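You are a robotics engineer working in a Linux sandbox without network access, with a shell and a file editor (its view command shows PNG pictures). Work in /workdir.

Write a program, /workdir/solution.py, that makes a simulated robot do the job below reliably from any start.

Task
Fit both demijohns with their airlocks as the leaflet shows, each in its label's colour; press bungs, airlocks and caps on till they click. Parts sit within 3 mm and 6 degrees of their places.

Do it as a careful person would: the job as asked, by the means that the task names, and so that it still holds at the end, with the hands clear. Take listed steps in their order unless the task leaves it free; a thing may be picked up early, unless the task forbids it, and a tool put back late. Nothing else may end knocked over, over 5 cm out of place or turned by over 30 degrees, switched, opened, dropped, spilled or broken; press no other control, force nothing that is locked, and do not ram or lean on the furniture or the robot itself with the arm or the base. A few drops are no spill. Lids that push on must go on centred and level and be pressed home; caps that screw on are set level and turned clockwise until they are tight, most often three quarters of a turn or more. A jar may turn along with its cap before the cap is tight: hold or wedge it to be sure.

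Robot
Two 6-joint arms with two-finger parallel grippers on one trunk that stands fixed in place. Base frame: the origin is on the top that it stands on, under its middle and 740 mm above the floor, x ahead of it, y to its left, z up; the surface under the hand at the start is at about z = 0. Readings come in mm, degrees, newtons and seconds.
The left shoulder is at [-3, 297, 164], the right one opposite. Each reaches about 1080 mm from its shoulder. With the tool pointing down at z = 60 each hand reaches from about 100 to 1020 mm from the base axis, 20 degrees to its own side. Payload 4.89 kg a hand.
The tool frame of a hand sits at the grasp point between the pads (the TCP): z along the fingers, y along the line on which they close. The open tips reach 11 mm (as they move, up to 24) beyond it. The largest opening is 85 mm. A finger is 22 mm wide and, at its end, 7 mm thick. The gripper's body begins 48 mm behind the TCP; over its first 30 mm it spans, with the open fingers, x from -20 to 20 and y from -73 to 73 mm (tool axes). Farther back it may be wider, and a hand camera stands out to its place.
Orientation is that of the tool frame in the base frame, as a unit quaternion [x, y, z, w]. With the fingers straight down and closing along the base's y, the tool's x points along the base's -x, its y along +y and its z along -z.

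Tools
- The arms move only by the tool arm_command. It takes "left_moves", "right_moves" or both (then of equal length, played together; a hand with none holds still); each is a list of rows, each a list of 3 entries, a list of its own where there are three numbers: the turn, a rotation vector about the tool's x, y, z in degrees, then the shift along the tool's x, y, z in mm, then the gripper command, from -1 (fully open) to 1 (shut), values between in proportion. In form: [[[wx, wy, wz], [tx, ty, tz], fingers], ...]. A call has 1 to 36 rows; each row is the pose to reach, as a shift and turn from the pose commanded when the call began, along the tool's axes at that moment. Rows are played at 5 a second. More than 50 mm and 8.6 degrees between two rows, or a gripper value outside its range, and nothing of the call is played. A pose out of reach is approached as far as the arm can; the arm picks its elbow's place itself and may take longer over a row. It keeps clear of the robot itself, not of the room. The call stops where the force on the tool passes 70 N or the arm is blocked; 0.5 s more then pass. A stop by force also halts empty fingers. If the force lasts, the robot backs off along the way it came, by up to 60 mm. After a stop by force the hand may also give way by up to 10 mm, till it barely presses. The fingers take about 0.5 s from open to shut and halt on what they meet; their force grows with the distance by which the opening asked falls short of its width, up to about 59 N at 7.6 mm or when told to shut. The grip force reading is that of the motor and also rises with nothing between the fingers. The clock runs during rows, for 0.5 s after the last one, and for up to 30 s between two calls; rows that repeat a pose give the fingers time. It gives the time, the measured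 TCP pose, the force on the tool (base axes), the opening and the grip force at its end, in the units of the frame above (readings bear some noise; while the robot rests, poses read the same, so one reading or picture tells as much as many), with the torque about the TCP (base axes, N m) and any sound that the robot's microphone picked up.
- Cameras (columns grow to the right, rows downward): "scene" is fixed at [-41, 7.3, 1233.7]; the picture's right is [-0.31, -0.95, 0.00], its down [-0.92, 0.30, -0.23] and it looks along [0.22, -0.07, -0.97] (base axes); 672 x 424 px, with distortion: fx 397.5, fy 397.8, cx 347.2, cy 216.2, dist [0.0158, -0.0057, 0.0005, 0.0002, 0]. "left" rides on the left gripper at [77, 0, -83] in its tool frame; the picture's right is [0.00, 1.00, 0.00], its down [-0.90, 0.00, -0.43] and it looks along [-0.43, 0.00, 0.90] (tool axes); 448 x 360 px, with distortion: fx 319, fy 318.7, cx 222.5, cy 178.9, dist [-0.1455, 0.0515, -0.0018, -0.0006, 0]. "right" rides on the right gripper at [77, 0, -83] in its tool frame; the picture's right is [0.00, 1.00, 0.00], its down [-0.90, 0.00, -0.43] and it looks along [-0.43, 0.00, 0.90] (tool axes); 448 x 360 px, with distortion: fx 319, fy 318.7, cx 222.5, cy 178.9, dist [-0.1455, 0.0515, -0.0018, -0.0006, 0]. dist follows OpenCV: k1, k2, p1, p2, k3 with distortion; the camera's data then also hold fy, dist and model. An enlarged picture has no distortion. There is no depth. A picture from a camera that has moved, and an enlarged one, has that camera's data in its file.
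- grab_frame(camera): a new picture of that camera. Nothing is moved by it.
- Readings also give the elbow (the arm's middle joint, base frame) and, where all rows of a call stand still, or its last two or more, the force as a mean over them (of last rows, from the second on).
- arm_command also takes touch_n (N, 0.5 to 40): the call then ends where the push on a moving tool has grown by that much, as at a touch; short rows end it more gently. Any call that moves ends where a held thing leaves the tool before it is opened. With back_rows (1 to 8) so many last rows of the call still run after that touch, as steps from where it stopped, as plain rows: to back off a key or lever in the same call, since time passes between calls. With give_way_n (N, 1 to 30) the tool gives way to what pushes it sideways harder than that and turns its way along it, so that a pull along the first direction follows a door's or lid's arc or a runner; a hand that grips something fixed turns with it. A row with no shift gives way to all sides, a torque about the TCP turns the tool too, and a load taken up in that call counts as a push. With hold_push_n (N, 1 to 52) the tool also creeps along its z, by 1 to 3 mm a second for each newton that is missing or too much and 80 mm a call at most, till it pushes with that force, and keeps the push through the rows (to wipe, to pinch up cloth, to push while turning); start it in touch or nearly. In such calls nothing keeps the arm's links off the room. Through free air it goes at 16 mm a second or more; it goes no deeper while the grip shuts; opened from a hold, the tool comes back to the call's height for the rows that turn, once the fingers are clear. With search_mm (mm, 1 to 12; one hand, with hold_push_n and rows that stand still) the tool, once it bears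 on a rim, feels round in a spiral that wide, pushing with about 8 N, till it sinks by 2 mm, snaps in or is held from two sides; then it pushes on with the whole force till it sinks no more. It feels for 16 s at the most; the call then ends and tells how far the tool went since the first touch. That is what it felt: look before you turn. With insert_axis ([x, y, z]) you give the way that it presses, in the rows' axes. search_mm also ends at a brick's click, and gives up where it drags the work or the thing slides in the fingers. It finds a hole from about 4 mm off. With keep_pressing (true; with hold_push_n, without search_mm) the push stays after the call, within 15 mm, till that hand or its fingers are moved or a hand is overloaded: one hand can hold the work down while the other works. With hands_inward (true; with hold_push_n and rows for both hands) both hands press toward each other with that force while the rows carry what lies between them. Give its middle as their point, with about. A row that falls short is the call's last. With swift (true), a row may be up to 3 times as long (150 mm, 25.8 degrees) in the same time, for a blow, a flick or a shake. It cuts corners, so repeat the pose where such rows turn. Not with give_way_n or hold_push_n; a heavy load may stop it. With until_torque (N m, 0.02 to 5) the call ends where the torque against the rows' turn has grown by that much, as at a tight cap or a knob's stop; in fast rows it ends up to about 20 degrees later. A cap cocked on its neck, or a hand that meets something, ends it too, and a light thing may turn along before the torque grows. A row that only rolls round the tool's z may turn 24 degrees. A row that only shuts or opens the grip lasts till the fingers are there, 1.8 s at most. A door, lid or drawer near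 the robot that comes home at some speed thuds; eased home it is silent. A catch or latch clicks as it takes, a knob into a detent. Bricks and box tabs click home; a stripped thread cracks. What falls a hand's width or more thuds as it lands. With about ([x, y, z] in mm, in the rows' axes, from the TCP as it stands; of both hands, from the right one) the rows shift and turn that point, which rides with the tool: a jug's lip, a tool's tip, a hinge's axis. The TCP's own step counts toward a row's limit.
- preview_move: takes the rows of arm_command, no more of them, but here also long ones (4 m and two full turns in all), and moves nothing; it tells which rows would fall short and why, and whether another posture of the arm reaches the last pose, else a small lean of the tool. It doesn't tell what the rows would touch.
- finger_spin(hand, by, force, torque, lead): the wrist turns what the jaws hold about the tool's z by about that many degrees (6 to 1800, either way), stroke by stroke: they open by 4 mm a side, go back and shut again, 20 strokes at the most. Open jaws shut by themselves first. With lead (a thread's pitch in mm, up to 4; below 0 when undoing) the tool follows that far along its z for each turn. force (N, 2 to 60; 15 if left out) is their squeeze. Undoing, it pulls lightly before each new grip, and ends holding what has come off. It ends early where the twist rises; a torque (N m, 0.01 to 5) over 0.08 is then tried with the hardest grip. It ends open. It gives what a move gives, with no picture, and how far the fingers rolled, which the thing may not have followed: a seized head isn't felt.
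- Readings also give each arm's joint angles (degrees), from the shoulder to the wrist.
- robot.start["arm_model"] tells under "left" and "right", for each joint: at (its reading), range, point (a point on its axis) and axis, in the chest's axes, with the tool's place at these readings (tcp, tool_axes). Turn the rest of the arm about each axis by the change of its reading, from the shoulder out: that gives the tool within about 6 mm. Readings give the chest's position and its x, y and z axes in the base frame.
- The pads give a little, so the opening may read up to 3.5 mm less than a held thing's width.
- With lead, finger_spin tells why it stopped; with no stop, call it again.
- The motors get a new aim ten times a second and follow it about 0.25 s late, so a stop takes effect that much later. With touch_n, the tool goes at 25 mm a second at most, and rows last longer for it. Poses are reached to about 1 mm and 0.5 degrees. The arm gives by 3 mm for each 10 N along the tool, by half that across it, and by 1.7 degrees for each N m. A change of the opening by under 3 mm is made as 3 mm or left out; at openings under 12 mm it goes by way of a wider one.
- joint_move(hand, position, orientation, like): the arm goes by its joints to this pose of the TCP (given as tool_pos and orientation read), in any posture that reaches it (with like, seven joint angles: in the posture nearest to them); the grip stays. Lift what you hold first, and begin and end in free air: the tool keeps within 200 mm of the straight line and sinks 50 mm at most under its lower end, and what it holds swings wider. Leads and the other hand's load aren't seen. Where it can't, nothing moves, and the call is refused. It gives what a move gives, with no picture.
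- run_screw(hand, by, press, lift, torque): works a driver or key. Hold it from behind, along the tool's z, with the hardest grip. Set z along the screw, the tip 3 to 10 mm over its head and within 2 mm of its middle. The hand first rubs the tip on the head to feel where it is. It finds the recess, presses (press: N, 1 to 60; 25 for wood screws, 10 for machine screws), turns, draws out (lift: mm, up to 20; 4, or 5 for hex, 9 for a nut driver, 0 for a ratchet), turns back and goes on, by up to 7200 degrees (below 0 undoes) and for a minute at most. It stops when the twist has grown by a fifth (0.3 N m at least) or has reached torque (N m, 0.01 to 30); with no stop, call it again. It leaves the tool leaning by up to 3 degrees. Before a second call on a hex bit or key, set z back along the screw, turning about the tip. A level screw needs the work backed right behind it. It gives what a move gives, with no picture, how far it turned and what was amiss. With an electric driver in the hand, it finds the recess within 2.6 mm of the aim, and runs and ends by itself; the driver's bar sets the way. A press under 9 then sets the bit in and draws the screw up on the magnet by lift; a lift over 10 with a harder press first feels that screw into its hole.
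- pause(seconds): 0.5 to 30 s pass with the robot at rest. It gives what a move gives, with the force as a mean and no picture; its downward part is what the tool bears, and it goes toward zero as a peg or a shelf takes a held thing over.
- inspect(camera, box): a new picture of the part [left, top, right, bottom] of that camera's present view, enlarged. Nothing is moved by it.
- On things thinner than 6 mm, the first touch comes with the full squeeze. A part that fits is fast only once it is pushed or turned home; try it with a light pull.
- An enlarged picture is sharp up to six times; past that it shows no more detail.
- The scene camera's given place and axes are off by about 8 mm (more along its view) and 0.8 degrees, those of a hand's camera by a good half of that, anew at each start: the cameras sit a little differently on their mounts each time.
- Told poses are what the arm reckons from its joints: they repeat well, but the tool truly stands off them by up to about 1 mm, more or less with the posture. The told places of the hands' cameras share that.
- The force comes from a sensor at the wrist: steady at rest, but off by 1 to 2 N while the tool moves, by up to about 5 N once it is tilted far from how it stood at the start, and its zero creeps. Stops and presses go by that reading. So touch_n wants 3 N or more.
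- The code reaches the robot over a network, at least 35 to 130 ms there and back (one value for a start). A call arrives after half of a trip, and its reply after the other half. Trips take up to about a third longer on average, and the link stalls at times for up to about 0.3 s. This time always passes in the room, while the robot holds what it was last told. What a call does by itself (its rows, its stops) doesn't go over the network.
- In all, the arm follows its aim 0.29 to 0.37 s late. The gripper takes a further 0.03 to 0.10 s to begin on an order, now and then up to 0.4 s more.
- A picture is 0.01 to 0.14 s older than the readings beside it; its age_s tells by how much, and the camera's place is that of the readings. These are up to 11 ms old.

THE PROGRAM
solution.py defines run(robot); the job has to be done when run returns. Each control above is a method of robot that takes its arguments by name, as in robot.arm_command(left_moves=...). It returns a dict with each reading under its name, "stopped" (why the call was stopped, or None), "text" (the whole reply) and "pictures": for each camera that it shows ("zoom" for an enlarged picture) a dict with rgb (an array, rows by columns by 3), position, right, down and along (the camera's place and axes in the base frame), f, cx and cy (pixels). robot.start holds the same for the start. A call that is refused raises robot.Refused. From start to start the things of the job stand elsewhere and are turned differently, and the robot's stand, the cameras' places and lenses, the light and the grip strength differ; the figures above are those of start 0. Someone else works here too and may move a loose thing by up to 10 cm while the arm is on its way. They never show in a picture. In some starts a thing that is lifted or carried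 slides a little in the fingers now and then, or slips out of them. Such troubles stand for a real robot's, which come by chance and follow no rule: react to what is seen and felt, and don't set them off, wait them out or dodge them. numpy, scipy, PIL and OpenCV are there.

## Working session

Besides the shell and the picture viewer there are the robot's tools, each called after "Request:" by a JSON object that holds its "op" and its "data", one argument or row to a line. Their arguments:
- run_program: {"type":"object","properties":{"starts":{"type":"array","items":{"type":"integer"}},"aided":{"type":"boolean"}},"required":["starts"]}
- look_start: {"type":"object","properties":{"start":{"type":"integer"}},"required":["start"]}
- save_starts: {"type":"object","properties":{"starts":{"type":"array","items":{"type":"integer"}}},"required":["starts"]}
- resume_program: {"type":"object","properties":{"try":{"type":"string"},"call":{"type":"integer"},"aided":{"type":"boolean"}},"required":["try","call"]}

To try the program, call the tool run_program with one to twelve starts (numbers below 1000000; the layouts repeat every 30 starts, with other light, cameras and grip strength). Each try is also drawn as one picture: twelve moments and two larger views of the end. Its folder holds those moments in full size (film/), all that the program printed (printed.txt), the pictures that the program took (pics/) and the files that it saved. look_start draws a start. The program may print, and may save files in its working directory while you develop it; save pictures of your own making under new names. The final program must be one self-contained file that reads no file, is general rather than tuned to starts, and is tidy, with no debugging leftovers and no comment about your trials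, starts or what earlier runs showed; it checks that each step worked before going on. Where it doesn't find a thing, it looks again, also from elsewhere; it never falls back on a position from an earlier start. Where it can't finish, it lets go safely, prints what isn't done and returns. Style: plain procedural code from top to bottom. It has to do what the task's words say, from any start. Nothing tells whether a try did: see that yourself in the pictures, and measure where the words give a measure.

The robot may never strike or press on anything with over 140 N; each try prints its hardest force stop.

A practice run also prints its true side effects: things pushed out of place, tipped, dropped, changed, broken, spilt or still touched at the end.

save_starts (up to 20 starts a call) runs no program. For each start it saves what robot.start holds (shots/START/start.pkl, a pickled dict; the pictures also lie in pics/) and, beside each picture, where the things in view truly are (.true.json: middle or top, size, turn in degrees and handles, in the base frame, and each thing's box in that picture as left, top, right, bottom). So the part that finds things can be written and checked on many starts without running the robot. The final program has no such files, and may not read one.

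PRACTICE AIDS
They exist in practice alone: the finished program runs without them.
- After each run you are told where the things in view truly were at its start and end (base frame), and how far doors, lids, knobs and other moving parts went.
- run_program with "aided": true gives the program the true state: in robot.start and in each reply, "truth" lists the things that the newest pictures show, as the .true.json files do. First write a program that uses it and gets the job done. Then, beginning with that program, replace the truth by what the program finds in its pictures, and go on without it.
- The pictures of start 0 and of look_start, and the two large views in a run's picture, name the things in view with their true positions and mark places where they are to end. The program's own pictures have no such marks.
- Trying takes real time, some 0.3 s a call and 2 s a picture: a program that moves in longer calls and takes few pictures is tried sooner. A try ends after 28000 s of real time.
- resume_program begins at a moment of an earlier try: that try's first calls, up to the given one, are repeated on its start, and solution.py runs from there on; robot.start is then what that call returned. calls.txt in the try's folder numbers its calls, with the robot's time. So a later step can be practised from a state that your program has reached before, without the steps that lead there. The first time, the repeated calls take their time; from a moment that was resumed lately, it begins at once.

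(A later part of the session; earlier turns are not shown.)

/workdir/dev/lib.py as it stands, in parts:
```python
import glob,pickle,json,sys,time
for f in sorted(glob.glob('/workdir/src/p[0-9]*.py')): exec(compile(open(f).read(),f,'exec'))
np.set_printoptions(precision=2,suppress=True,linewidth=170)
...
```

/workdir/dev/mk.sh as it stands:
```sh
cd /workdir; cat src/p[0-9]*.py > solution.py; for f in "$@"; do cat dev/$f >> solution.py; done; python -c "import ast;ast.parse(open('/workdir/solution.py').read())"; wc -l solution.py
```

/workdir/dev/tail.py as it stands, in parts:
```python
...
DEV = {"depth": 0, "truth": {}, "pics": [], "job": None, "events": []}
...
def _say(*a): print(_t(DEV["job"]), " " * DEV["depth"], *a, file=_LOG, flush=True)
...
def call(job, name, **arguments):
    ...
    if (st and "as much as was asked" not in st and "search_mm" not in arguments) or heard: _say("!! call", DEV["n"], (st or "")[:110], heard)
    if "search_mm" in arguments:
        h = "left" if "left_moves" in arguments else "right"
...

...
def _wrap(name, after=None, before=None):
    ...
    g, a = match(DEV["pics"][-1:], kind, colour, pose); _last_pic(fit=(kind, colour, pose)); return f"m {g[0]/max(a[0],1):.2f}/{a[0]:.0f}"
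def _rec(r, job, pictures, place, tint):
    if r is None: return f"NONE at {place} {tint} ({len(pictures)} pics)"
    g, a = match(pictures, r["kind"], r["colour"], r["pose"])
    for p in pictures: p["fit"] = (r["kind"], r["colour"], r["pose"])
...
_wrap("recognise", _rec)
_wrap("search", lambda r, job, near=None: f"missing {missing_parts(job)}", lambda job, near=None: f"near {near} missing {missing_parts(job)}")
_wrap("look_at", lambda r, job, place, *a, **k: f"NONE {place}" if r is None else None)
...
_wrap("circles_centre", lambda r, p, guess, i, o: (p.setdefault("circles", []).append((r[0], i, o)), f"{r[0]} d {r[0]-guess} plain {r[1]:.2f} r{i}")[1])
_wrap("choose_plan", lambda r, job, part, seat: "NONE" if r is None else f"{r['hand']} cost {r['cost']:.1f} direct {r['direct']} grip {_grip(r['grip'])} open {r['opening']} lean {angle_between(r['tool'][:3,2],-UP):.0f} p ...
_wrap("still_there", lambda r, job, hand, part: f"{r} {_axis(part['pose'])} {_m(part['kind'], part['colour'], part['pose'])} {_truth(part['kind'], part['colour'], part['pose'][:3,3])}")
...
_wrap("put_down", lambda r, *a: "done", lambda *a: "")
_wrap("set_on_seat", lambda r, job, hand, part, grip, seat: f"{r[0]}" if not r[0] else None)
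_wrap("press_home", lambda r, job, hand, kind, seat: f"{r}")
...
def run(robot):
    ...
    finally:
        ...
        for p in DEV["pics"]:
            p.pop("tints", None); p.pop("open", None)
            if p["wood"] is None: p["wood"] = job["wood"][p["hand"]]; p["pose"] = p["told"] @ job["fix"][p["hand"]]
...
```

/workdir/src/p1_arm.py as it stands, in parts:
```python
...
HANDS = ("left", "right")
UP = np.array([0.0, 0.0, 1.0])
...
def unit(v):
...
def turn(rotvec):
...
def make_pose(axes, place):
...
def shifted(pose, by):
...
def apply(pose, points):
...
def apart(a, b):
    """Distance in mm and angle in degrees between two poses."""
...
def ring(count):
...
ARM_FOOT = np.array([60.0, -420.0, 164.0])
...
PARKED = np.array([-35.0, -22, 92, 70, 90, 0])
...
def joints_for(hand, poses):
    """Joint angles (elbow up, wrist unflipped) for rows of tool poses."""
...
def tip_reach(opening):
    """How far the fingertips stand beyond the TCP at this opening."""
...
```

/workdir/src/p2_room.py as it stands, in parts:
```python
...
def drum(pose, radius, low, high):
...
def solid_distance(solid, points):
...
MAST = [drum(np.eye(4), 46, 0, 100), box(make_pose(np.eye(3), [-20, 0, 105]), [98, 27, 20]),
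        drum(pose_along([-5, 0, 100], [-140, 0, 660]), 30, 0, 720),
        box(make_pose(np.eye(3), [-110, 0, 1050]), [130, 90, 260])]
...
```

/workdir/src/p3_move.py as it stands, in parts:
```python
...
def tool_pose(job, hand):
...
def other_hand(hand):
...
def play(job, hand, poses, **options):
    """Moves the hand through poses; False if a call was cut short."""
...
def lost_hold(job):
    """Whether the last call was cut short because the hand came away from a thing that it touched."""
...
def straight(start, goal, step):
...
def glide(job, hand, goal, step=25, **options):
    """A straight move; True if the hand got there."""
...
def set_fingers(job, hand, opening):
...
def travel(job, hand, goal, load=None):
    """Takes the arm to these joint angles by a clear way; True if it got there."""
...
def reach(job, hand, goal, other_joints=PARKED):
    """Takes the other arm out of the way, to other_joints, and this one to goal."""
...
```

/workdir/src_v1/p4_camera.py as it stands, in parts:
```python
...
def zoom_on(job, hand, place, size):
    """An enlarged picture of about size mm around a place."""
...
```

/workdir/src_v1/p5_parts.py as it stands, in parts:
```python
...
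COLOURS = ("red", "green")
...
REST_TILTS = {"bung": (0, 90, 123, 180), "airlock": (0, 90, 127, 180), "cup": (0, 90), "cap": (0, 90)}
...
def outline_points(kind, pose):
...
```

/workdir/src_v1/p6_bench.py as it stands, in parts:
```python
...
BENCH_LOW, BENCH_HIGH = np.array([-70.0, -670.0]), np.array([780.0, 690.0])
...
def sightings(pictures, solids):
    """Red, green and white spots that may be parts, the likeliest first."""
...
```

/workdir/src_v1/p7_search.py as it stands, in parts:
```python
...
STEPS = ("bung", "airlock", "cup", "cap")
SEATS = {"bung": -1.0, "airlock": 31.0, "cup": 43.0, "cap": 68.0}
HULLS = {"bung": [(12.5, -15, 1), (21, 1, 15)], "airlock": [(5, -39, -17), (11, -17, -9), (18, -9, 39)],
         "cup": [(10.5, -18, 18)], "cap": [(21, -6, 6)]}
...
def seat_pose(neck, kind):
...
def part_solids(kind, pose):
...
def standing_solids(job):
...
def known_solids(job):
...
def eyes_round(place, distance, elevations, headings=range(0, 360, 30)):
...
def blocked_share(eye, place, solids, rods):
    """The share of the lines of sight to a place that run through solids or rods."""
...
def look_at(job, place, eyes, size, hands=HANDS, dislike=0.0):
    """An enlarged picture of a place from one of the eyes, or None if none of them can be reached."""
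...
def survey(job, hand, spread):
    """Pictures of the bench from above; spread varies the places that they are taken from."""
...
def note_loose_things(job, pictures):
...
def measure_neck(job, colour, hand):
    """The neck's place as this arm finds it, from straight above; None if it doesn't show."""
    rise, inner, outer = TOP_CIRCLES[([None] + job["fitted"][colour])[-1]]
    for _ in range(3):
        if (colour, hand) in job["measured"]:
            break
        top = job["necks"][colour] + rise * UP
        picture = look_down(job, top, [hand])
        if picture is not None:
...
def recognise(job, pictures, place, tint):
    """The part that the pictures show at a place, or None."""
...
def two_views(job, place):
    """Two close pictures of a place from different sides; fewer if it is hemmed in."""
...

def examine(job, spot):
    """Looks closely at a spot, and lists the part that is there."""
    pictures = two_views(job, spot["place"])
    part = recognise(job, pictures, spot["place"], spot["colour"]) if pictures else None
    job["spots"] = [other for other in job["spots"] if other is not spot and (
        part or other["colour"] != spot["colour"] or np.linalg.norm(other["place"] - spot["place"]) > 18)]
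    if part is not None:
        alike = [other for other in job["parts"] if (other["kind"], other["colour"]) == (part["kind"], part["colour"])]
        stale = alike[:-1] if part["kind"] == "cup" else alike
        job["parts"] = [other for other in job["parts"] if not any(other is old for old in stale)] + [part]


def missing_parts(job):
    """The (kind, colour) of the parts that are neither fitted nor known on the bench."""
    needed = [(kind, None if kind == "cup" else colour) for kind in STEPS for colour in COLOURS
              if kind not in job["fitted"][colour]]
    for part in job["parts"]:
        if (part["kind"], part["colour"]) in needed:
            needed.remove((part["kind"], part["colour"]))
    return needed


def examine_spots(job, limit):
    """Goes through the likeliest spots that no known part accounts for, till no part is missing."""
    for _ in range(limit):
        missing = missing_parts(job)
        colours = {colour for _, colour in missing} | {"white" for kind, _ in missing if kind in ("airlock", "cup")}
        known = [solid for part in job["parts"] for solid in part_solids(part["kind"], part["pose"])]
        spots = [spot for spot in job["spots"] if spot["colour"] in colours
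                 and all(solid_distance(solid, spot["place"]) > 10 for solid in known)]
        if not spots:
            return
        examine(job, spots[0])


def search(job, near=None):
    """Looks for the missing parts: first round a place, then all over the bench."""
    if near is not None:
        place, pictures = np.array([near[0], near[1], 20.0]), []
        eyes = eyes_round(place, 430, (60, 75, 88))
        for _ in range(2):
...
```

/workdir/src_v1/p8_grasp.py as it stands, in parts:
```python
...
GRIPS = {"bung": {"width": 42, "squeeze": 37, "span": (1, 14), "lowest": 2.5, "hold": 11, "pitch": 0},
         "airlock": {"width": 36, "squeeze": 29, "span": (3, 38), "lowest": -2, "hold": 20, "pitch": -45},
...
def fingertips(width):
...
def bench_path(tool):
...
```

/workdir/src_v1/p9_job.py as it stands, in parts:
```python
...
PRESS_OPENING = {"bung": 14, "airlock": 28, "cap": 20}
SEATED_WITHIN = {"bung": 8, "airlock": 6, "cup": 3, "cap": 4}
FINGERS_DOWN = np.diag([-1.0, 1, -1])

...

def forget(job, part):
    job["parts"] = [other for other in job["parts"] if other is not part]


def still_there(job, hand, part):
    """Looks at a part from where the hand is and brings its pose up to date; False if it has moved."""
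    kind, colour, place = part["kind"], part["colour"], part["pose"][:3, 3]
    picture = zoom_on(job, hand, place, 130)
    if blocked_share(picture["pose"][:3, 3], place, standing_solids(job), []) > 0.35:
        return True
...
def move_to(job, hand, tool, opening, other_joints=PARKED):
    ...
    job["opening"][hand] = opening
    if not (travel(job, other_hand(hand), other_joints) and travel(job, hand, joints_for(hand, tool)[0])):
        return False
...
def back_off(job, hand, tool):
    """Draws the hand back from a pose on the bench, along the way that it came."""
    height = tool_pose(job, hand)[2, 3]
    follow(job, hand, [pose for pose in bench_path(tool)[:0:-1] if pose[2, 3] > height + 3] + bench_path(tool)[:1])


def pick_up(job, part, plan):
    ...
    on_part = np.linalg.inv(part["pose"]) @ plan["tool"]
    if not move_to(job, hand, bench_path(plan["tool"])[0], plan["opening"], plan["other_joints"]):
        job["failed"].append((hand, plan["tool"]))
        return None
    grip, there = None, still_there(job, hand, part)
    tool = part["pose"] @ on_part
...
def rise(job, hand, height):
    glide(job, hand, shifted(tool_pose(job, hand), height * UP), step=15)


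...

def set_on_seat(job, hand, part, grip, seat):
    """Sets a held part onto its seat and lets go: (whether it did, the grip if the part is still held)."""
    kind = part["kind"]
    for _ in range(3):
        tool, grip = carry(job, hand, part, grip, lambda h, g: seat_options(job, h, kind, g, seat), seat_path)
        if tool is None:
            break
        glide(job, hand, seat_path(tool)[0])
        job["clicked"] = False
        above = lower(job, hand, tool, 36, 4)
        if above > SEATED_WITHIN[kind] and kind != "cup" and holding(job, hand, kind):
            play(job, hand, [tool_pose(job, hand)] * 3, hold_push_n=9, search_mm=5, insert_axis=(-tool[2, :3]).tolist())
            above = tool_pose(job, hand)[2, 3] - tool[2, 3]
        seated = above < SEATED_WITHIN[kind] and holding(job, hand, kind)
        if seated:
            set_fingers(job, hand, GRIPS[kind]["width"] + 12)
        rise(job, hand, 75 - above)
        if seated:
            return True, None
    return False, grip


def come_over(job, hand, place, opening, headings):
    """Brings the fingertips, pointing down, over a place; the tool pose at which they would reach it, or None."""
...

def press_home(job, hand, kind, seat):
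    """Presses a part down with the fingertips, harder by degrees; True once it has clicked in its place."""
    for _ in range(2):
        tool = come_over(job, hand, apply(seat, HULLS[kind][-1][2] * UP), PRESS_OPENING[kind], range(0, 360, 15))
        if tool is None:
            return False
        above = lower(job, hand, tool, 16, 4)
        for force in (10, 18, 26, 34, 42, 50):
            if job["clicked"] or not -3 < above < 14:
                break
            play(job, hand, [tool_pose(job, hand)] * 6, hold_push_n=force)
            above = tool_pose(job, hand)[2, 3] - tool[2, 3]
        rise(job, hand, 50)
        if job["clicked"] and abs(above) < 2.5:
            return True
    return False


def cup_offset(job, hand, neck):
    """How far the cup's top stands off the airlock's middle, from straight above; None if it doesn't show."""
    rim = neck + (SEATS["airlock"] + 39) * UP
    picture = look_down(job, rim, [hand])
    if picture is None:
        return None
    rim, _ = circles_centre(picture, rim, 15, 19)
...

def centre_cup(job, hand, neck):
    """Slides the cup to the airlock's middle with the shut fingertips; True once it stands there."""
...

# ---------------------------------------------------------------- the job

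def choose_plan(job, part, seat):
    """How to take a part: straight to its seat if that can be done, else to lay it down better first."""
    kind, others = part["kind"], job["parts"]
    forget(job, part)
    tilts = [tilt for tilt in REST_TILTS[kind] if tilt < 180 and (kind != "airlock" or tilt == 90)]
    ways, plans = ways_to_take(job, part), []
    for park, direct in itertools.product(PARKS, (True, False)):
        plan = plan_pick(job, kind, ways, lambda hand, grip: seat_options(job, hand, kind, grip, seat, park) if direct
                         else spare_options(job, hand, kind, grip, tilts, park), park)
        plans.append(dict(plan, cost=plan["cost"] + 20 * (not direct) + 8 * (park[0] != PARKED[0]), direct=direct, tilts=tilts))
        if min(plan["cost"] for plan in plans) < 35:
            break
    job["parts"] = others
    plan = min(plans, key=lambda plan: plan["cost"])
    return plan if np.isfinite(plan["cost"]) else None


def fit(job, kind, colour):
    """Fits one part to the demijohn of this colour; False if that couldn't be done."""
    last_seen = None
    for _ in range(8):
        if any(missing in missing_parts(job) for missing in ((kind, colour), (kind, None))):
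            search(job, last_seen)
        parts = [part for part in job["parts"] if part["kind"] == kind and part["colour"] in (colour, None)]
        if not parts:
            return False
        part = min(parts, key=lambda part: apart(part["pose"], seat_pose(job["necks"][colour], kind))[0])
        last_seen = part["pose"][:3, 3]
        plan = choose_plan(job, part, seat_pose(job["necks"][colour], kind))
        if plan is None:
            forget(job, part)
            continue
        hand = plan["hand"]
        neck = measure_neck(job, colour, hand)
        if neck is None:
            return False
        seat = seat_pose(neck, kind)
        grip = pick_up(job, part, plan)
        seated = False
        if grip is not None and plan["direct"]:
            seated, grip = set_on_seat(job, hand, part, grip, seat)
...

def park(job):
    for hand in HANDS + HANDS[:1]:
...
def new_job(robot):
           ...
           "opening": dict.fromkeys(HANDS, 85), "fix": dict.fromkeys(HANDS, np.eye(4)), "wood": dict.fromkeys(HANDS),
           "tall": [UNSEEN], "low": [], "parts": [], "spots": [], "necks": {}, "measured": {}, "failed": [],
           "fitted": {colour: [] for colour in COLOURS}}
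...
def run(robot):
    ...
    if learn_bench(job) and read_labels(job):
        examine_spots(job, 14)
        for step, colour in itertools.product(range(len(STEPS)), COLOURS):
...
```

```bash
cd /workdir; python - <<'E'
def sub(f,a,b,n=1):
    s=open('/workdir/src/'+f).read();assert s.count(a)>=1,(f,a);assert n==0 or s.count(a)==n,(f,a,s.count(a));open('/workdir/src/'+f,'w').write(s.replace(a,b))
def cut(f,a,b,new):
    s=open('/workdir/src/'+f).read();i=s.index(a);j=s.index(b,i) if b else len(s);open('/workdir/src/'+f,'w').write(s[:i]+new+s[j:])
cut('p7_search.py','def examine(job, spot):',None,'''def examine(job, spot):
    """Looks closely at a spot, and lists the part that is there."""
    pictures = two_views(job, spot["place"])
    part = recognise(job, pictures, spot["place"], spot["colour"]) if pictures else None
    job["spots"] = [other for other in job["spots"] if other is not spot and not (part is None and same_spot(other, spot))]
    if part is None:
        job["barren"].append(spot)
    else:
        alike = known_parts(job, part["kind"], part["colour"])
        for old in alike[:-1] if part["kind"] == "cup" else alike:
            forget(job, old)
        job["parts"].append(part)


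def same_spot(a, b):
    return a["colour"] == b["colour"] and np.linalg.norm(a["place"] - b["place"]) < 18


def known_parts(job, kind, colour):
    return [part for part in job["parts"] if part["kind"] == kind and part["colour"] in (colour, None)]


def forget(job, part):
    job["parts"] = [other for other in job["parts"] if other is not part]


def examine_spots(job, wanted, limit):
    """Goes through the likeliest spots that no known part accounts for, till the wanted (kind, colour) are known."""
    for _ in range(limit):
        missing = [(kind, colour) for kind, colour in wanted
                   if len(known_parts(job, kind, colour)) < (wanted.count((kind, colour)) if colour is None else 1)]
        colours = {colour for _, colour in missing} | {"white" for kind, _ in missing if kind in ("airlock", "cup")}
        known = [solid for part in job["parts"] for solid in part_solids(part["kind"], part["pose"])]
        spots = [spot for spot in job["spots"] if spot["colour"] in colours
                 and all(solid_distance(solid, spot["place"]) > 10 for solid in known)]
        if not spots:
            return
        examine(job, min(spots, key=lambda spot: sum(same_spot(spot, other) for other in job["barren"])))


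def named(kind, colour):
    """A part's kind and its own colour; the cups have none."""
    return kind, None if kind == "cup" else colour


def search(job, kind, colour, near):
    """The known parts of a kind; while there is none, looks round a place if one is given, then all over the bench."""
    if near is not None and not known_parts(job, kind, colour):
        place, pictures = np.array([near[0], near[1], 20.0]), []
        eyes = eyes_round(place, 430, (60, 75, 88))
        for _ in range(2):
            picture = look_at(job, place, eyes, 1000)
            if picture is not None:
                pictures.append(picture)
                eyes = eyes[np.linalg.norm(eyes - picture["pose"][:3, 3], axis=1) > 170]
        job["spots"] = sightings(pictures, standing_solids(job))
        examine_spots(job, [named(kind, colour)], 2)
    for spread in (0, 6, 9, 12):
        if not known_parts(job, kind, colour):
            note_loose_things(job, [picture for hand in HANDS for picture in survey(job, hand, spread)])
            examine_spots(job, [named(kind, colour)], 5)
    return known_parts(job, kind, colour)
''')
sub('p9_job.py','''def forget(job, part):
    job["parts"] = [other for other in job["parts"] if other is not part]


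''','')
sub('p9_job.py','''    if not (travel(job, other_hand(hand), other_joints) and travel(job, hand, joints_for(hand, tool)[0])):''','''    if not reach(job, hand, joints_for(hand, tool)[0], other_joints):''')
sub('p9_job.py','''    height = tool_pose(job, hand)[2, 3]
    follow(job, hand, [pose for pose in bench_path(tool)[:0:-1] if pose[2, 3] > height + 3] + bench_path(tool)[:1])
''','''    for _ in range(3):
        path = [pose for pose in bench_path(tool)[:0:-1] if pose[2, 3] > tool_pose(job, hand)[2, 3] + 3]
        if follow(job, hand, path + bench_path(tool)[:1]) or not lost_hold(job):
            return
''')
sub('p9_job.py','''    glide(job, hand, shifted(tool_pose(job, hand), height * UP), step=15)
''','''    goal = shifted(tool_pose(job, hand), height * UP)
    for _ in range(3):
        if glide(job, hand, goal, step=15) or not lost_hold(job):
            return
''')
sub('p9_job.py','SEATED_WITHIN = {"bung": 8, "airlock": 6, "cup": 3, "cap": 4}','SEATED_WITHIN = {"bung": 8, "airlock": 6, "cup": 3, "cap": 5.5}')
cut('p9_job.py','def set_on_seat(','def come_over(','''def set_on_seat(job, hand, part, grip, seat):
    """Sets a held part onto its seat and lets go; the grip if the part is still in the hand, else None."""
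    kind = part["kind"]
    for _ in range(3):
        tool, grip = carry(job, hand, part, grip, lambda h, g: seat_options(job, h, kind, g, seat), seat_path)
        if tool is None:
            break
        glide(job, hand, seat_path(tool)[0])
        above = lower(job, hand, tool, 36, 4)
        if above > SEATED_WITHIN[kind] and kind != "cup" and holding(job, hand, kind):
            play(job, hand, [tool_pose(job, hand)] * 3, hold_push_n=9, search_mm=5, insert_axis=(-tool[2, :3]).tolist())
            above = tool_pose(job, hand)[2, 3] - tool[2, 3]
        let_go = above < SEATED_WITHIN[kind] or not holding(job, hand, kind)
        if let_go:
            set_fingers(job, hand, GRIPS[kind]["width"] + 12)
        rise(job, hand, 75 - above)
        if let_go:
            return None
    return grip


''')
cut('p9_job.py','def press_home(','def cup_offset(','''def press_home(job, hand, kind, seat):
    """Presses a part down with the fingertips, harder by degrees, till it clicks.

    Gives how far it then stands above its seat, or None if it isn't there."""
    above = None
    for _ in range(2):
        tool = come_over(job, hand, apply(seat, HULLS[kind][-1][2] * UP), PRESS_OPENING[kind], range(0, 360, 15))
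        if tool is None:
            break
        above = lower(job, hand, tool, 16, 4)
        for force in (10, 18, 26, 34, 42, 50):
            if (job["clicked"] and above < 2.5) or not -3 < above < 20:
                break
            play(job, hand, [tool_pose(job, hand)] * 6, hold_push_n=force)
            above = tool_pose(job, hand)[2, 3] - tool[2, 3]
        rise(job, hand, 50)
        if above < -3:
            return None
        if job["clicked"] and above < 2.5:
            break
    return above


''')
cut('p9_job.py','def centre_cup(','# ---------------------------------------------------------------- the job','''def wipe(job, hand, stroke, step):
    """Moves the fingertips by a level stroke while they press lightly on what is under them."""
    start = tool_pose(job, hand)
    goal = shifted(start, stroke)
    play(job, hand, [start] * 2 + straight(start, goal, step) + [goal] * 2, hold_push_n=5)


def centre_cup(job, hand, neck):
    """Slides the cup to the airlock's middle with the shut fingertips.

    Gives how far it then stands off that middle, or None if it isn't there."""
    offset = cup_offset(job, hand, neck)
    for _ in range(6):
        if offset is None or np.linalg.norm(offset) < 1.5:
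            break
        stroke = -unit(offset) * min(np.linalg.norm(offset), 4)
        heading = np.degrees(np.arctan2(offset[1], offset[0]))
        top = neck + (SEATS["cup"] + 18) * UP - stroke / 2
        tool = come_over(job, hand, top, 0, heading + np.array([0, 180, 20, -20, 160, 200]))
        if tool is None:
            break
        if abs(lower(job, hand, tool, 14, 4)) < 3:
            wipe(job, hand, stroke, 1)
        rise(job, hand, 50)
        offset = cup_offset(job, hand, neck)
    return None if offset is None else np.linalg.norm(offset)


def free_strokes(job, part):
    """Level strokes that would bring a part more into the open without meeting anything, the best first."""
    pose, points = part["pose"], outline_points(part["kind"], part["pose"])
    feet = [drum(make_pose(np.eye(3), ARM_FOOT * [1, side, 0]), 110, 0, 200) for side in (1, -1)]
    directions = ring(12) if abs(pose[2, 2]) > 0.9 else np.outer([1, -1], unit(pose[:3, 2] * [1, 1, 0]))
    options = []
    for length, direction in itertools.product((40, 65, 90), directions):
        swept = points + np.linspace(0, length, 10)[:, None, None] * direction
        gaps = np.array([solid_distance(solid, swept).min(1) for solid in known_solids(job) + MAST + feet])
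        on_bench = (swept[-1, :, :2] > BENCH_LOW + 70).all() and (swept[-1, :, :2] < BENCH_HIGH - 120).all()
        if on_bench and (gaps.min(1) > np.minimum(gaps[:, 0], 2) - 3).all():
            options.append((np.minimum(gaps[:, -1], 45).sum() - 0.15 * length, length * direction))
    return [stroke for _, stroke in sorted(options, key=lambda option: -option[0])]


def drag_out(job, part):
    """Drags a hemmed-in part into the open with the shut fingertips; False if there is no way to do so."""
    points = outline_points(part["kind"], part["pose"])
    top = points[points[:, 2] > points[:, 2].max() - 1].mean(0)
    leans = [np.zeros(3)] + list(15 * ring(8)) + list(30 * ring(8))
    axes = [turn(lean) @ spin[:3, :3] @ FINGERS_DOWN for lean in leans for spin in SPINS[::2]]
    tools = np.array([make_pose(a, top - tip_reach(0) * a[:, 2] + 7 * np.hypot(*a[:2, 2]) * UP) for a in axes])
    for stroke in free_strokes(job, part)[:4]:
        paths = [[shifted(tool, share * stroke + up * UP) for share, up in ((0, 70), (0, 30), (0, 0), (0.5, 0), (1, 0), (1, 50))]
                 for tool in tools]
        costs = np.array([path_costs(job, hand, paths, 0, None, PARKED, 1) for hand in HANDS]) + 60 * tools[:, 2, 2]
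        side, k = np.unravel_index(np.argmin(costs), costs.shape)
        if np.isfinite(costs[side, k]) and move_to(job, HANDS[side], paths[k][0], 0):
            if abs(lower(job, HANDS[side], tools[k], 14, 6)) < 5:
                wipe(job, HANDS[side], stroke, 3)
            rise(job, HANDS[side], 60)
            return True
    return False


''')
cut('p9_job.py','def choose_plan(','def park(job)','''def choose_plan(job, part, seat):
    """How to take a part: straight to its seat if that can be done, else to lay it down better first."""
    kind = part["kind"]
    tilts = [tilt for tilt in REST_TILTS[kind] if tilt < 180 and (kind != "airlock" or tilt == 90)]
    ways, plans = ways_to_take(job, part), []
    for park, direct in itertools.product(PARKS, (True, False)):
        plan = plan_pick(job, kind, ways, lambda hand, grip: seat_options(job, hand, kind, grip, seat, park) if direct
                         else spare_options(job, hand, kind, grip, tilts, park), park)
        plans.append(dict(plan, cost=plan["cost"] + 20 * (not direct) + 8 * (park[0] != PARKED[0]), direct=direct, tilts=tilts))
        if min(plan["cost"] for plan in plans) < 35:
            break
    return min(plans, key=lambda plan: plan["cost"])


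def finish(job, hand, part, colour):
    """Brings a part that was left at its seat home; True if it is home.

    One that stands proud of its seat is listed as loose again, to be taken off."""
    kind, neck = part["kind"], job["measured"][colour, hand]
    job["fitted"][colour].append(kind)
    off = centre_cup(job, hand, neck) if kind == "cup" else press_home(job, hand, kind, seat_pose(neck, kind))
    if off is not None and (off < 2.5 or kind == "cup"):
        return True
    job["fitted"][colour].pop()
    if off is not None:
        job["parts"].append(dict(part, pose=shifted(seat_pose(neck, kind), off * UP)))
    return False


def fit(job, kind, colour):
    """Fits one part to the demijohn of this colour; False if that couldn't be done."""
    last_seen, drags = None, 0
    for _ in range(12):
        seat = seat_pose(job["necks"][colour], kind)
        part = min(search(job, kind, colour, last_seen), key=lambda part: apart(part["pose"], seat)[0], default=None)
        if part is None:
            return False
        forget(job, part)
        last_seen = part["pose"][:3, 3]
        plan = choose_plan(job, part, seat)
        if plan["cost"] > HEMMED_IN and last_seen[2] < 100 and drags < 3 and drag_out(job, part):
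            drags += 1
            continue
        if not np.isfinite(plan["cost"]):
            continue
        hand = plan["hand"]
        neck = measure_neck(job, colour, hand)
        if neck is None:
            return False
        grip = pick_up(job, part, plan)
        if grip is None:
            continue
        job["clicked"] = False
        if plan["direct"]:
            grip = set_on_seat(job, hand, part, grip, seat_pose(neck, kind))
        if grip is not None:
            put_down(job, hand, part, grip, plan["tilts"])
        last_seen = tool_pose(job, hand)[:3, 3]
        if np.linalg.norm((last_seen - neck)[:2]) < 70 and finish(job, hand, part, colour):
            return True
    return False


''')
sub('p9_job.py','LEAST','LEAST',0) if False else None
sub('p9_job.py','FINGERS_DOWN = ','HEMMED_IN = 55\nFINGERS_DOWN = ')
sub('p9_job.py','''"parts": [], "spots": [], "necks"''','''"parts": [], "spots": [], "barren": [], "necks"''')
sub('p9_job.py','examine_spots(job, 14)','examine_spots(job, [named(kind, colour) for kind in STEPS for colour in COLOURS], 14)')
sub('p9_job.py','''    if not move_to(job, hand, bench_path(plan["tool"])[0], plan["opening"], plan["other_joints"]):
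        job["failed"].append((hand, plan["tool"]))
        return None
    grip, there = None, still_there(job, hand, part)''','''    job["parts"].append(part)
    if not move_to(job, hand, bench_path(plan["tool"])[0], plan["opening"], plan["other_joints"]):
        job["failed"].append((hand, plan["tool"]))
        return None
    grip, there = None, still_there(job, hand, part)''')
sub('p9_job.py','''    picture = zoom_on(job, hand, place, 130)
    if blocked_share(''','''    picture = zoom_on(job, hand, place, 130)
    if place[2] > 100 or blocked_share(''')
s=open('dev/tail.py').read()
s=s.replace('''_wrap("search", lambda r, job, near=None: f"missing {missing_parts(job)}", lambda job, near=None: f"near {near} missing {missing_parts(job)}")''','''_wrap("search", lambda r, job, kind, colour, near: None if r else "NOT FOUND")
_wrap("note_loose_things", lambda r, job, p: f"spots {len(job['spots'])}")
_wrap("drag_out", lambda r, job, part: f"{r}")
_wrap("wipe", lambda r, job, hand, stroke, step: f"{stroke} z {tool_pose(job, hand)[2,3]:.1f} tool z {tool_pose(job, hand)[:3,2]}")''')
s=s.replace('''"NONE" if r is None else f"{r['hand']} cost''','''"NONE" if "hand" not in r else f"{r['hand']} cost''')
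s=s.replace('''f"{r[0]}" if not r[0] else None)''','''None if r is None else "STILL HELD")''')
s=s.replace('''    if "search_mm" in arguments:''','''    far = [l[55:] for l in reply["text"].splitlines() if "out of reach" in l]
    if far: _say("!! FAR", DEV["n"], far)
    if "search_mm" in arguments:''')
s=s.replace('''p.pop("tints", None); p.pop("open", None)''','''p.pop("tints", None); p.pop("open", None); p.pop("edges", None)''')
s=s.replace('''def _rec(r, job, pictures, place, tint):
''','''def _rec(r, job, pictures, place, tint):
    pictures[0]["rec"] = dict(ns=[p["n"] for p in pictures], place=place, tint=tint, parts=[dict(q) for q in job["parts"]], low=list(job["low"]), found=r and dict(r))
''')
open('dev/tail.py','w').write(s)
E
cat > dev/brief.sh <<'E'
# usage: brief.sh run-prefix  -> unusual lines of each log
for d in /workdir/runs/$1_start*; do echo "== $(basename $d) $(tr '\n' ' ' < $d/printed.txt | cut -c1-200)"; grep -E "FAILED|SHORT|NONE|LOST|False|NOT FOUND|STILL|FAR|drag_out|force on|blocked|thud|SEARCH|put_down done|press_home None|centre_cup None" $d/log.txt | grep -v "direct False" | sed -E 's/ +/ /g; s/ cpu [0-9.]+//; s/; the commanded.*\[/ [/' | cut -c1-${2:-130} | head -${3:-14}; done
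E
sh dev/mk.sh tail.py
```

```text
1797 solution.py
```

Request:
{"op": "run_program", "data": {
  "starts": [4,8,10],
  "aided": true
}}

```text
start 4: the program ran to its end; ended at 784 s after 343 calls; force stops 0; side effects: none; picture: runs/025_start4/film.png
truly, at the start (base frame, mm): bubble cup middle [186.0, 213.0, 18.0], turned 138.0 degrees; bubble cup middle [453.0, 261.0, 18.0], turned -94.0 degrees; red bung middle [409.0, 430.0, 15.0], turned 78.0 degrees; red airlock middle [449.0, -174.0, 18.0], turned -19.0 degrees; red airlock cap middle [318.0, -323.0, 6.0], turned -140.0 degrees; green bung middle [272.0, 393.0, 15.0], turned -16.0 degrees; airlock leaflet middle [586.0, 306.0, 133.0], turned -91.0 degrees; airlock block middle [310.0, -230.0, 14.0], turned -90.0 degrees; bung block middle [310.0, 290.0, 10.0], turned -90.0 degrees
truly, at the end (base frame, mm): bubble cup middle [320.0, 114.0, 241.0], turned 128.0 degrees; bubble cup middle [320.0, -55.0, 241.0], turned -142.0 degrees; red bung middle [320.0, 115.0, 197.0], turned 22.0 degrees; red airlock middle [320.0, 115.0, 229.0], turned -120.0 degrees; red airlock cap middle [320.0, 115.0, 266.0], turned -78.0 degrees; green bung middle [320.0, -55.0, 197.0], turned 16.0 degrees; green airlock middle [320.0, -55.0, 229.0], turned -16.0 degrees; green airlock cap middle [320.0, -55.0, 266.0], turned -20.0 degrees; airlock leaflet middle [586.0, 306.0, 133.0], turned -91.0 degrees
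Both demijohns are fitted.
calls 343 pics 110 cpu 60 clock 783.5

start 8: the program ran to its end; ended at 933 s after 380 calls; force stops 0; side effects: none; picture: runs/025_start8/film.png
truly, at the start (base frame, mm): bubble cup middle [271.0, 298.0, 18.0], turned 88.0 degrees; bubble cup middle [400.0, 261.0, 18.0], turned 97.0 degrees; red bung middle [115.0, 281.0, 15.0], turned -54.0 degrees; red airlock middle [156.0, -237.0, 18.0], turned -83.0 degrees; red airlock cap middle [443.0, -401.0, 6.0], turned 128.0 degrees; green bung middle [192.0, -108.0, 15.0], turned 83.0 degrees; green airlock middle [280.0, -261.0, 18.0], turned -174.0 degrees; green airlock cap middle [221.0, -451.0, 6.0], turned 34.0 degrees; airlock leaflet middle [578.0, 214.0, 133.0], turned -86.0 degrees; bung block middle [310.0, 190.0, 10.0], turned -90.0 degrees
truly, at the end (base frame, mm): bubble cup middle [271.0, 298.0, 18.0], turned 88.0 degrees; red bung middle [320.0, 15.0, 197.0], turned 155.0 degrees; red airlock middle [307.0, 24.0, 230.0], turned 69.0 degrees; red airlock cap middle [443.0, -401.0, 6.0], turned 128.0 degrees; green bung middle [320.0, -155.0, 197.0], turned 87.0 degrees; green airlock middle [320.0, -155.0, 229.0], turned 146.0 degrees; green airlock cap middle [320.0, -155.0, 266.0], turned -17.0 degrees
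Not done: airlock on the red demijohn, cup on the red demijohn, cap on the red demijohn
calls 380 pics 139 cpu 68 clock 932.9

start 10: the program ran to its end; ended at 625 s after 270 calls; force stops 0; side effects: none; picture: runs/025_start10/film.png
truly, at the start (base frame, mm): bubble cup middle [210.0, 110.0, 18.0], turned -74.0 degrees; bubble cup middle [167.0, 278.0, 18.0], turned -49.0 degrees; red bung middle [288.0, 313.0, 15.0], turned -63.0 degrees; red airlock cap middle [502.0, -120.0, 6.0], turned 60.0 degrees; green bung middle [466.0, 4.0, 15.0], turned -101.0 degrees; green airlock middle [199.0, -216.0, 18.0], turned 12.0 degrees; green airlock cap middle [438.0, -329.0, 6.0], turned -165.0 degrees; airlock leaflet middle [565.0, 365.0, 133.0], turned -102.0 degrees; airlock block middle [310.0, -330.0, 14.0], turned -90.0 degrees; bung block middle [310.0, 190.0, 10.0], turned -90.0 degrees
truly, at the end (base frame, mm): bubble cup middle [321.0, -154.0, 241.0], turned -83.0 degrees; bubble cup middle [167.0, 278.0, 18.0], turned -49.0 degrees; red bung middle [320.0, 15.0, 197.0], turned -112.0 degrees; red airlock middle [90.0, -291.0, 18.0], turned 25.0 degrees; red airlock cap middle [502.0, -120.0, 6.0], turned 60.0 degrees; green bung middle [320.0, -155.0, 197.0], turned -127.0 degrees; green airlock middle [320.0, -155.0, 229.0], turned 15.0 degrees; green airlock cap middle [320.0, -155.0, 266.0], turned -159.0 degrees; airlock leaflet middle [565.0, 365.0, 133.0], turned -102.0 degrees
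Not done: airlock on the red demijohn, cup on the red demijohn, cap on the red demijohn
calls 270 pics 96 cpu 83 clock 624.6
```

```bash
cd /workdir; sh dev/brief.sh 025 150 40; sed -n '/fit > red airlock/,/=== red airlock/p' runs/025_start10/log.txt | cut -c1-170 | head -50
```

```text
== 025_start10 Not done: airlock on the red demijohn, cup on the red demijohn, cap on the red demijohn calls 270 pics 96 cpu 83 clock 624.6 
[ 97.0] travel FAILED right [ 96.1 -4.5 136.7 93. 134.6 1.3] from [ 59.4 9.3 113.9 83.8 116. -90.6] #41
[ 238.2] choose_plan NONE #107
[ 267.3] drag_out True #114
[ 280.9] choose_plan NONE #122
[ 299.8] drag_out True #127
[ 312.1] choose_plan NONE #135
[ 332.9] drag_out True #140
[ 347.2] choose_plan NONE #148
[ 363.7] choose_plan NONE #156
[ 381.7] choose_plan NONE #164
[ 397.9] choose_plan NONE #172
[ 412.1] choose_plan NONE #180
[ 412.1] travel FAILED right [ 126.2 -29.3 121.4 75.2 125.1 -115.3] from [ 123. -23.3 145.4 97.5 130.4 -117.5] #180
[ 412.1] travel FAILED right [ 148.2 -42.5 127.6 73.9 127.1 -124.9] from [ 123. -23.3 145.4 97.5 130.4 -117.5] #180
[ 412.1] travel FAILED right [151.5 -29.4 123.5 64.6 129.2 -84. ] from [ 123. -23.3 145.4 97.5 130.4 -117.5] #180
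[ 420.4] travel FAILED right [120.5 -13.1 110.6 53.7 111.2 15.3] from [ 99.1 -30.2 116. 67.2 120.5 -79.7] #182
[ 420.4] travel FAILED right [110.5 -19.4 111.6 56.5 105.9 32.6] from [ 99.1 -30.2 116. 67.2 120.5 -79.7] #182
[ 420.4] travel FAILED right [143.8 -24.1 118.2 52.5 115.8 9.9] from [ 99.1 -30.2 116. 67.2 120.5 -79.7] #182
[ 420.4] travel FAILED right [131. -30.2 118. 54.8 111.2 24.3] from [ 99.1 -30.2 116. 67.2 120.5 -79.7] #182
[ 420.4] look_at NONE [ 90.5 -291.8 20. ] #182
[ 431.8] choose_plan NONE #186
[ 431.8] travel FAILED right [120.6 -13.1 110.6 53.7 111.2 15.4] from [123.4 -24.1 143.1 85.1 123.6 23.8] #186
[ 431.8] travel FAILED right [110.5 -19.3 111.5 56.5 105.9 32.6] from [123.4 -24.1 143.1 85.1 123.6 23.8] #186
[ 449.7] choose_plan NONE #194
[ 449.7] travel FAILED right [131. -30.1 118. 54.8 111.2 24.4] from [123.7 -23.8 143.1 85.2 123.7 23.8] #194
[ 449.7] travel FAILED right [110.5 -19.4 111.6 56.5 105.9 32.6] from [123.7 -23.8 143.1 85.2 123.7 23.8] #194
[ 466.7] choose_plan NONE #202
[ 466.7] travel FAILED right [131.1 -30.1 118. 54.8 111.2 24.4] from [123.2 -23.9 143.1 85.2 123.7 23.1] #202
[ 466.7] travel FAILED right [130.5 -10.7 111.6 52.7 116.8 -3.7] from [123.2 -23.9 143.1 85.2 123.7 23.1] #202
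[ 466.7] travel FAILED right [110.5 -19.3 111.5 56.5 105.9 32.6] from [123.2 -23.9 143.1 85.2 123.7 23.1] #202
[ 484.2] choose_plan NONE #210
[ 484.2] fit === red airlock False #210
[ 527.8] SEARCH [ 2.9 -0.4 -19.7] it sank and bears again, or is held from
== 025_start4 Both demijohns are fitted. calls 343 pics 110 cpu 60 clock 783.5 
[ 326.9] drag_out True #138
[ 389.4] SEARCH [ -0.1 -1.2 -14.5] it sank and bears again, or is held fro
[ 463.7] choose_plan NONE #197
[ 463.7] drag_out False #197
[ 478.8] choose_plan NONE #205
[ 478.8] drag_out False #205
[ 497.5] choose_plan NONE #213
[ 497.5] drag_out False #213
[ 515.4] choose_plan NONE #221
[ 515.4] drag_out False #221
[ 531.8] choose_plan NONE #229
[ 531.8] drag_out False #229
[ 548.3] choose_plan NONE #237
[ 548.3] drag_out False #237
[ 566.9] choose_plan NONE #245
[ 566.9] drag_out False #245
[ 584.4] choose_plan NONE #253
[ 584.4] drag_out False #253
[ 710.5] follow SHORT [ 0. -0.9 0.3] [0.4, 0.2, -0.4] #311
[ 711.6] grip_seen LOST (34.4, 0.1) #312
[ 762.1] SEARCH [-2.2 -0.4 -5.8] it sank and bears again, or is held fro
== 025_start8 Not done: airlock on the red demijohn, cup on the red demijohn, cap on the red demijohn calls 380 pics 139 cpu 68 clock 932.9 
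[ 183.3] SEARCH [ 0.5 -0.8 -10.4] it sank and bears again, or is held from
[ 285.3] SEARCH [-0.5 1.2 -9.7] it sank and bears again, or is held fro
[ 301.2] press_home None #131
[ 301.2] look_at NONE [334.4 8.8 20. ] #131
[ 301.2] look_at NONE [334.4 8.8 20. ] #131
[ 361.7] recognise NONE at [164.6 -27.7 18. ] red (2 pics) #157
[ 374.1] recognise NONE at [168. 108.9 18. ] red (2 pics) #161
[ 384.9] recognise NONE at [428.8 91.9 28. ] white (2 pics) #165
[ 392.2] recognise NONE at [396.7 137.1 18. ] red (2 pics) #169
[ 401.5] recognise NONE at [336.1 137.9 18. ] red (2 pics) #173
[ 471.9] recognise NONE at [215.2 133.4 18. ] red (2 pics) #200
[ 485.0] recognise NONE at [ 205.2 -317.2 18. ] red (2 pics) #204
[ 494.4] recognise NONE at [389. -70.8 28. ] white (2 pics) #208
[ 588.5] recognise NONE at [172. -54.3 18. ] red (2 pics) #246
[ 599.1] recognise NONE at [262. 154.3 18. ] red (2 pics) #250
[ 610.8] recognise NONE at [301.1 644.9 18. ] red (2 pics) #254
[ 619.3] recognise NONE at [326.5 635.2 18. ] red (2 pics) #258
[ 691.2] recognise NONE at [ 135. -608.1 18. ] red (2 pics) #284
[ 704.2] recognise NONE at [214.8 644.7 18. ] red (2 pics) #289
[ 714.4] recognise NONE at [325.6 160.4 28. ] white (2 pics) #293
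[ 728.5] recognise NONE at [ 172. -620.4 28. ] white (2 pics) #298
[ 728.5] travel FAILED right [ 2.2 20.9 108.5 125.1 43.9 20.8] from [-151.4 -2.3 135.9 71.6 76.8 -14.7] #298
[ 728.5] travel FAILED right [ -1.7 21.4 119.4 143.8 33.7 51.2] from [-151.4 -2.3 135.9 71.6 76.8 -14.7] #298
[ 728.5] travel FAILED right [ -1.4 27.5 105.5 125.6 34.1 122.9] from [-151.4 -2.3 135.9 71.6 76.8 -14.7] #298
[ 728.5] travel FAILED right [ 7.6 15.7 128. 172.2 51.9 68. ] from [-151.4 -2.3 135.9 71.6 76.8 -14.7] #298
[ 728.5] look_at NONE [606.2 5.7 28. ] #298
[ 728.5] search NOT FOUND #298
[ 728.5] fit === red airlock False #298
[ 765.3] drag_out True #304
[ 821.1] SEARCH [ -0.7 -0.9 -19. ] it sank and bears again, or is held from
[ 238.2]  fit > red airlock
[ 238.2]   choose_plan NONE #107 cpu 2.3
[ 259.6]    lower above -1.1 w 0.0 F [0.1, 1.4, 1.9] #112 cpu 0.0
[ 265.4]    wipe [-6.2 64.7 -0. ] z 38.3 tool z [ 0.  -0.5 -0.9] #113 cpu 0.0
[ 267.3]   drag_out True #114 cpu 0.5
[ 280.9]    recognise red airlock [  81.7 -289.6   19.2] tilt 90 hd -78 m [94. 95.] err [0.7 0.4 1.2] Ttilt 90 #122 cpu 0.7
[ 280.9]   choose_plan NONE #122 cpu 2.2
[ 292.1]    lower above -2.5 w 0.0 F [-0.2, 1.4, 1.9] #125 cpu 0.0
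[ 298.0]    wipe [-14.   63.5  -0. ] z 37.5 tool z [-0.  -0.5 -0.9] #126 cpu 0.0
[ 299.8]   drag_out True #127 cpu 0.4
[ 312.1]    recognise red airlock [  87.1 -293.5   18.2] tilt 90 hd -71 m [94. 93.] err [ 0.1 -0.5  0.2] Ttilt 90 #135 cpu 0.7
[ 312.1]   choose_plan NONE #135 cpu 2.3
[ 323.4]    lower above -2.0 w 0.0 F [-0.5, 1.4, 1.9] #138 cpu 0.0
[ 331.1]    wipe [-29.5  85.   -0. ] z 28.0 tool z [ 0.  -0.5 -0.9] #139 cpu 0.0
[ 332.9]   drag_out True #140 cpu 0.4
[ 347.2]    recognise red airlock [  89.9 -290.8   18.2] tilt 90 hd -66 m [97. 90.] err [-0.1  0.2  0.2] Ttilt 90 #148 cpu 0.7
[ 347.2]   choose_plan NONE #148 cpu 2.3
[ 363.7]    recognise red airlock [  90.6 -291.2   19.1] tilt 89 hd -65 m [99. 94.] err [ 0.6 -0.2  1.1] Ttilt 90 #156 cpu 0.6
[ 363.7]   choose_plan NONE #156 cpu 2.4
[ 381.7]    recognise red airlock [  90.5 -291.2   19.4] tilt 89 hd -65 m [93. 98.] err [ 0.5 -0.2  1.4] Ttilt 90 #164 cpu 0.6
[ 381.7]   choose_plan NONE #164 cpu 2.2
[ 397.9]    recognise red airlock [  90.5 -291.5   18.2] tilt 90 hd -65 m [96. 91.] err [ 0.5 -0.5  0.2] Ttilt 90 #172 cpu 0.5
[ 397.9]   choose_plan NONE #172 cpu 2.2
[ 412.1]    recognise red airlock [  90.5 -291.8   18.2] tilt 90 hd -65 m [95. 92.] err [ 0.5 -0.8  0.2] Ttilt 90 #180 cpu 0.6
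[ 412.1]   choose_plan NONE #180 cpu 2.2
[ 412.1]     travel FAILED right [ 126.2  -29.3  121.4   75.2  125.1 -115.3] from [ 123.   -23.3  145.4   97.5  130.4 -117.5] #180 cpu 0.9
[ 412.1]     travel FAILED right [ 148.2  -42.5  127.6   73.9  127.1 -124.9] from [ 123.   -23.3  145.4   97.5  130.4 -117.5] #180 cpu 0.6
[ 412.1]     travel FAILED right [151.5 -29.4 123.5  64.6 129.2 -84. ] from [ 123.   -23.3  145.4   97.5  130.4 -117.5] #180 cpu 0.7
[ 420.4]     travel FAILED right [120.5 -13.1 110.6  53.7 111.2  15.3] from [ 99.1 -30.2 116.   67.2 120.5 -79.7] #182 cpu 0.9
[ 420.4]     travel FAILED right [110.5 -19.4 111.6  56.5 105.9  32.6] from [ 99.1 -30.2 116.   67.2 120.5 -79.7] #182 cpu 1.0
[ 420.4]     travel FAILED right [143.8 -24.1 118.2  52.5 115.8   9.9] from [ 99.1 -30.2 116.   67.2 120.5 -79.7] #182 cpu 0.9
[ 420.4]     travel FAILED right [131.  -30.2 118.   54.8 111.2  24.3] from [ 99.1 -30.2 116.   67.2 120.5 -79.7] #182 cpu 1.0
[ 420.4]    look_at NONE [  90.5 -291.8   20. ] #182 cpu 3.9
[ 431.8]    recognise red airlock [  90.  -291.8   18.2] tilt 90 hd -65 m [ 93. 101.] err [ 0.  -0.8  0.2] Ttilt 90 #186 cpu 0.5
[ 431.8]   choose_plan NONE #186 cpu 2.2
[ 431.8]     travel FAILED right [120.6 -13.1 110.6  53.7 111.2  15.4] from [123.4 -24.1 143.1  85.1 123.6  23.8] #186 cpu 0.9
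[ 431.8]     travel FAILED right [110.5 -19.3 111.5  56.5 105.9  32.6] from [123.4 -24.1 143.1  85.1 123.6  23.8] #186 cpu 1.0
[ 449.7]    recognise red airlock [  90.3 -291.8   18.2] tilt 90 hd -65 m [91. 98.] err [ 0.3 -0.8  0.2] Ttilt 90 #194 cpu 0.5
[ 449.7]   choose_plan NONE #194 cpu 2.3
[ 449.7]     travel FAILED right [131.  -30.1 118.   54.8 111.2  24.4] from [123.7 -23.8 143.1  85.2 123.7  23.8] #194 cpu 0.9
[ 449.7]     travel FAILED right [110.5 -19.4 111.6  56.5 105.9  32.6] from [123.7 -23.8 143.1  85.2 123.7  23.8] #194 cpu 1.0
[ 466.7]    recognise red airlock [  90.  -291.8   18.2] tilt 90 hd -65 m [ 93. 101.] err [ 0.  -0.8  0.2] Ttilt 90 #202 cpu 0.5
[ 466.7]   choose_plan NONE #202 cpu 2.1
[ 466.7]     travel FAILED right [131.1 -30.1 118.   54.8 111.2  24.4] from [123.2 -23.9 143.1  85.2 123.7  23.1] #202 cpu 0.8
[ 466.7]     travel FAILED right [130.5 -10.7 111.6  52.7 116.8  -3.7] from [123.2 -23.9 143.1  85.2 123.7  23.1] #202 cpu 0.7
[ 466.7]     travel FAILED right [110.5 -19.3 111.5  56.5 105.9  32.6] from [123.2 -23.9 143.1  85.2 123.7  23.1] #202 cpu 0.9
[ 484.2]    recognise red airlock [  90.  -291.8   18.2] tilt 90 hd -65 m [ 93. 100.] err [ 0.  -0.8  0.2] Ttilt 90 #210 cpu 0.5
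[ 484.2]   choose_plan NONE #210 cpu 2.1
[ 484.2]  fit === red airlock False #210 cpu 56.5
```

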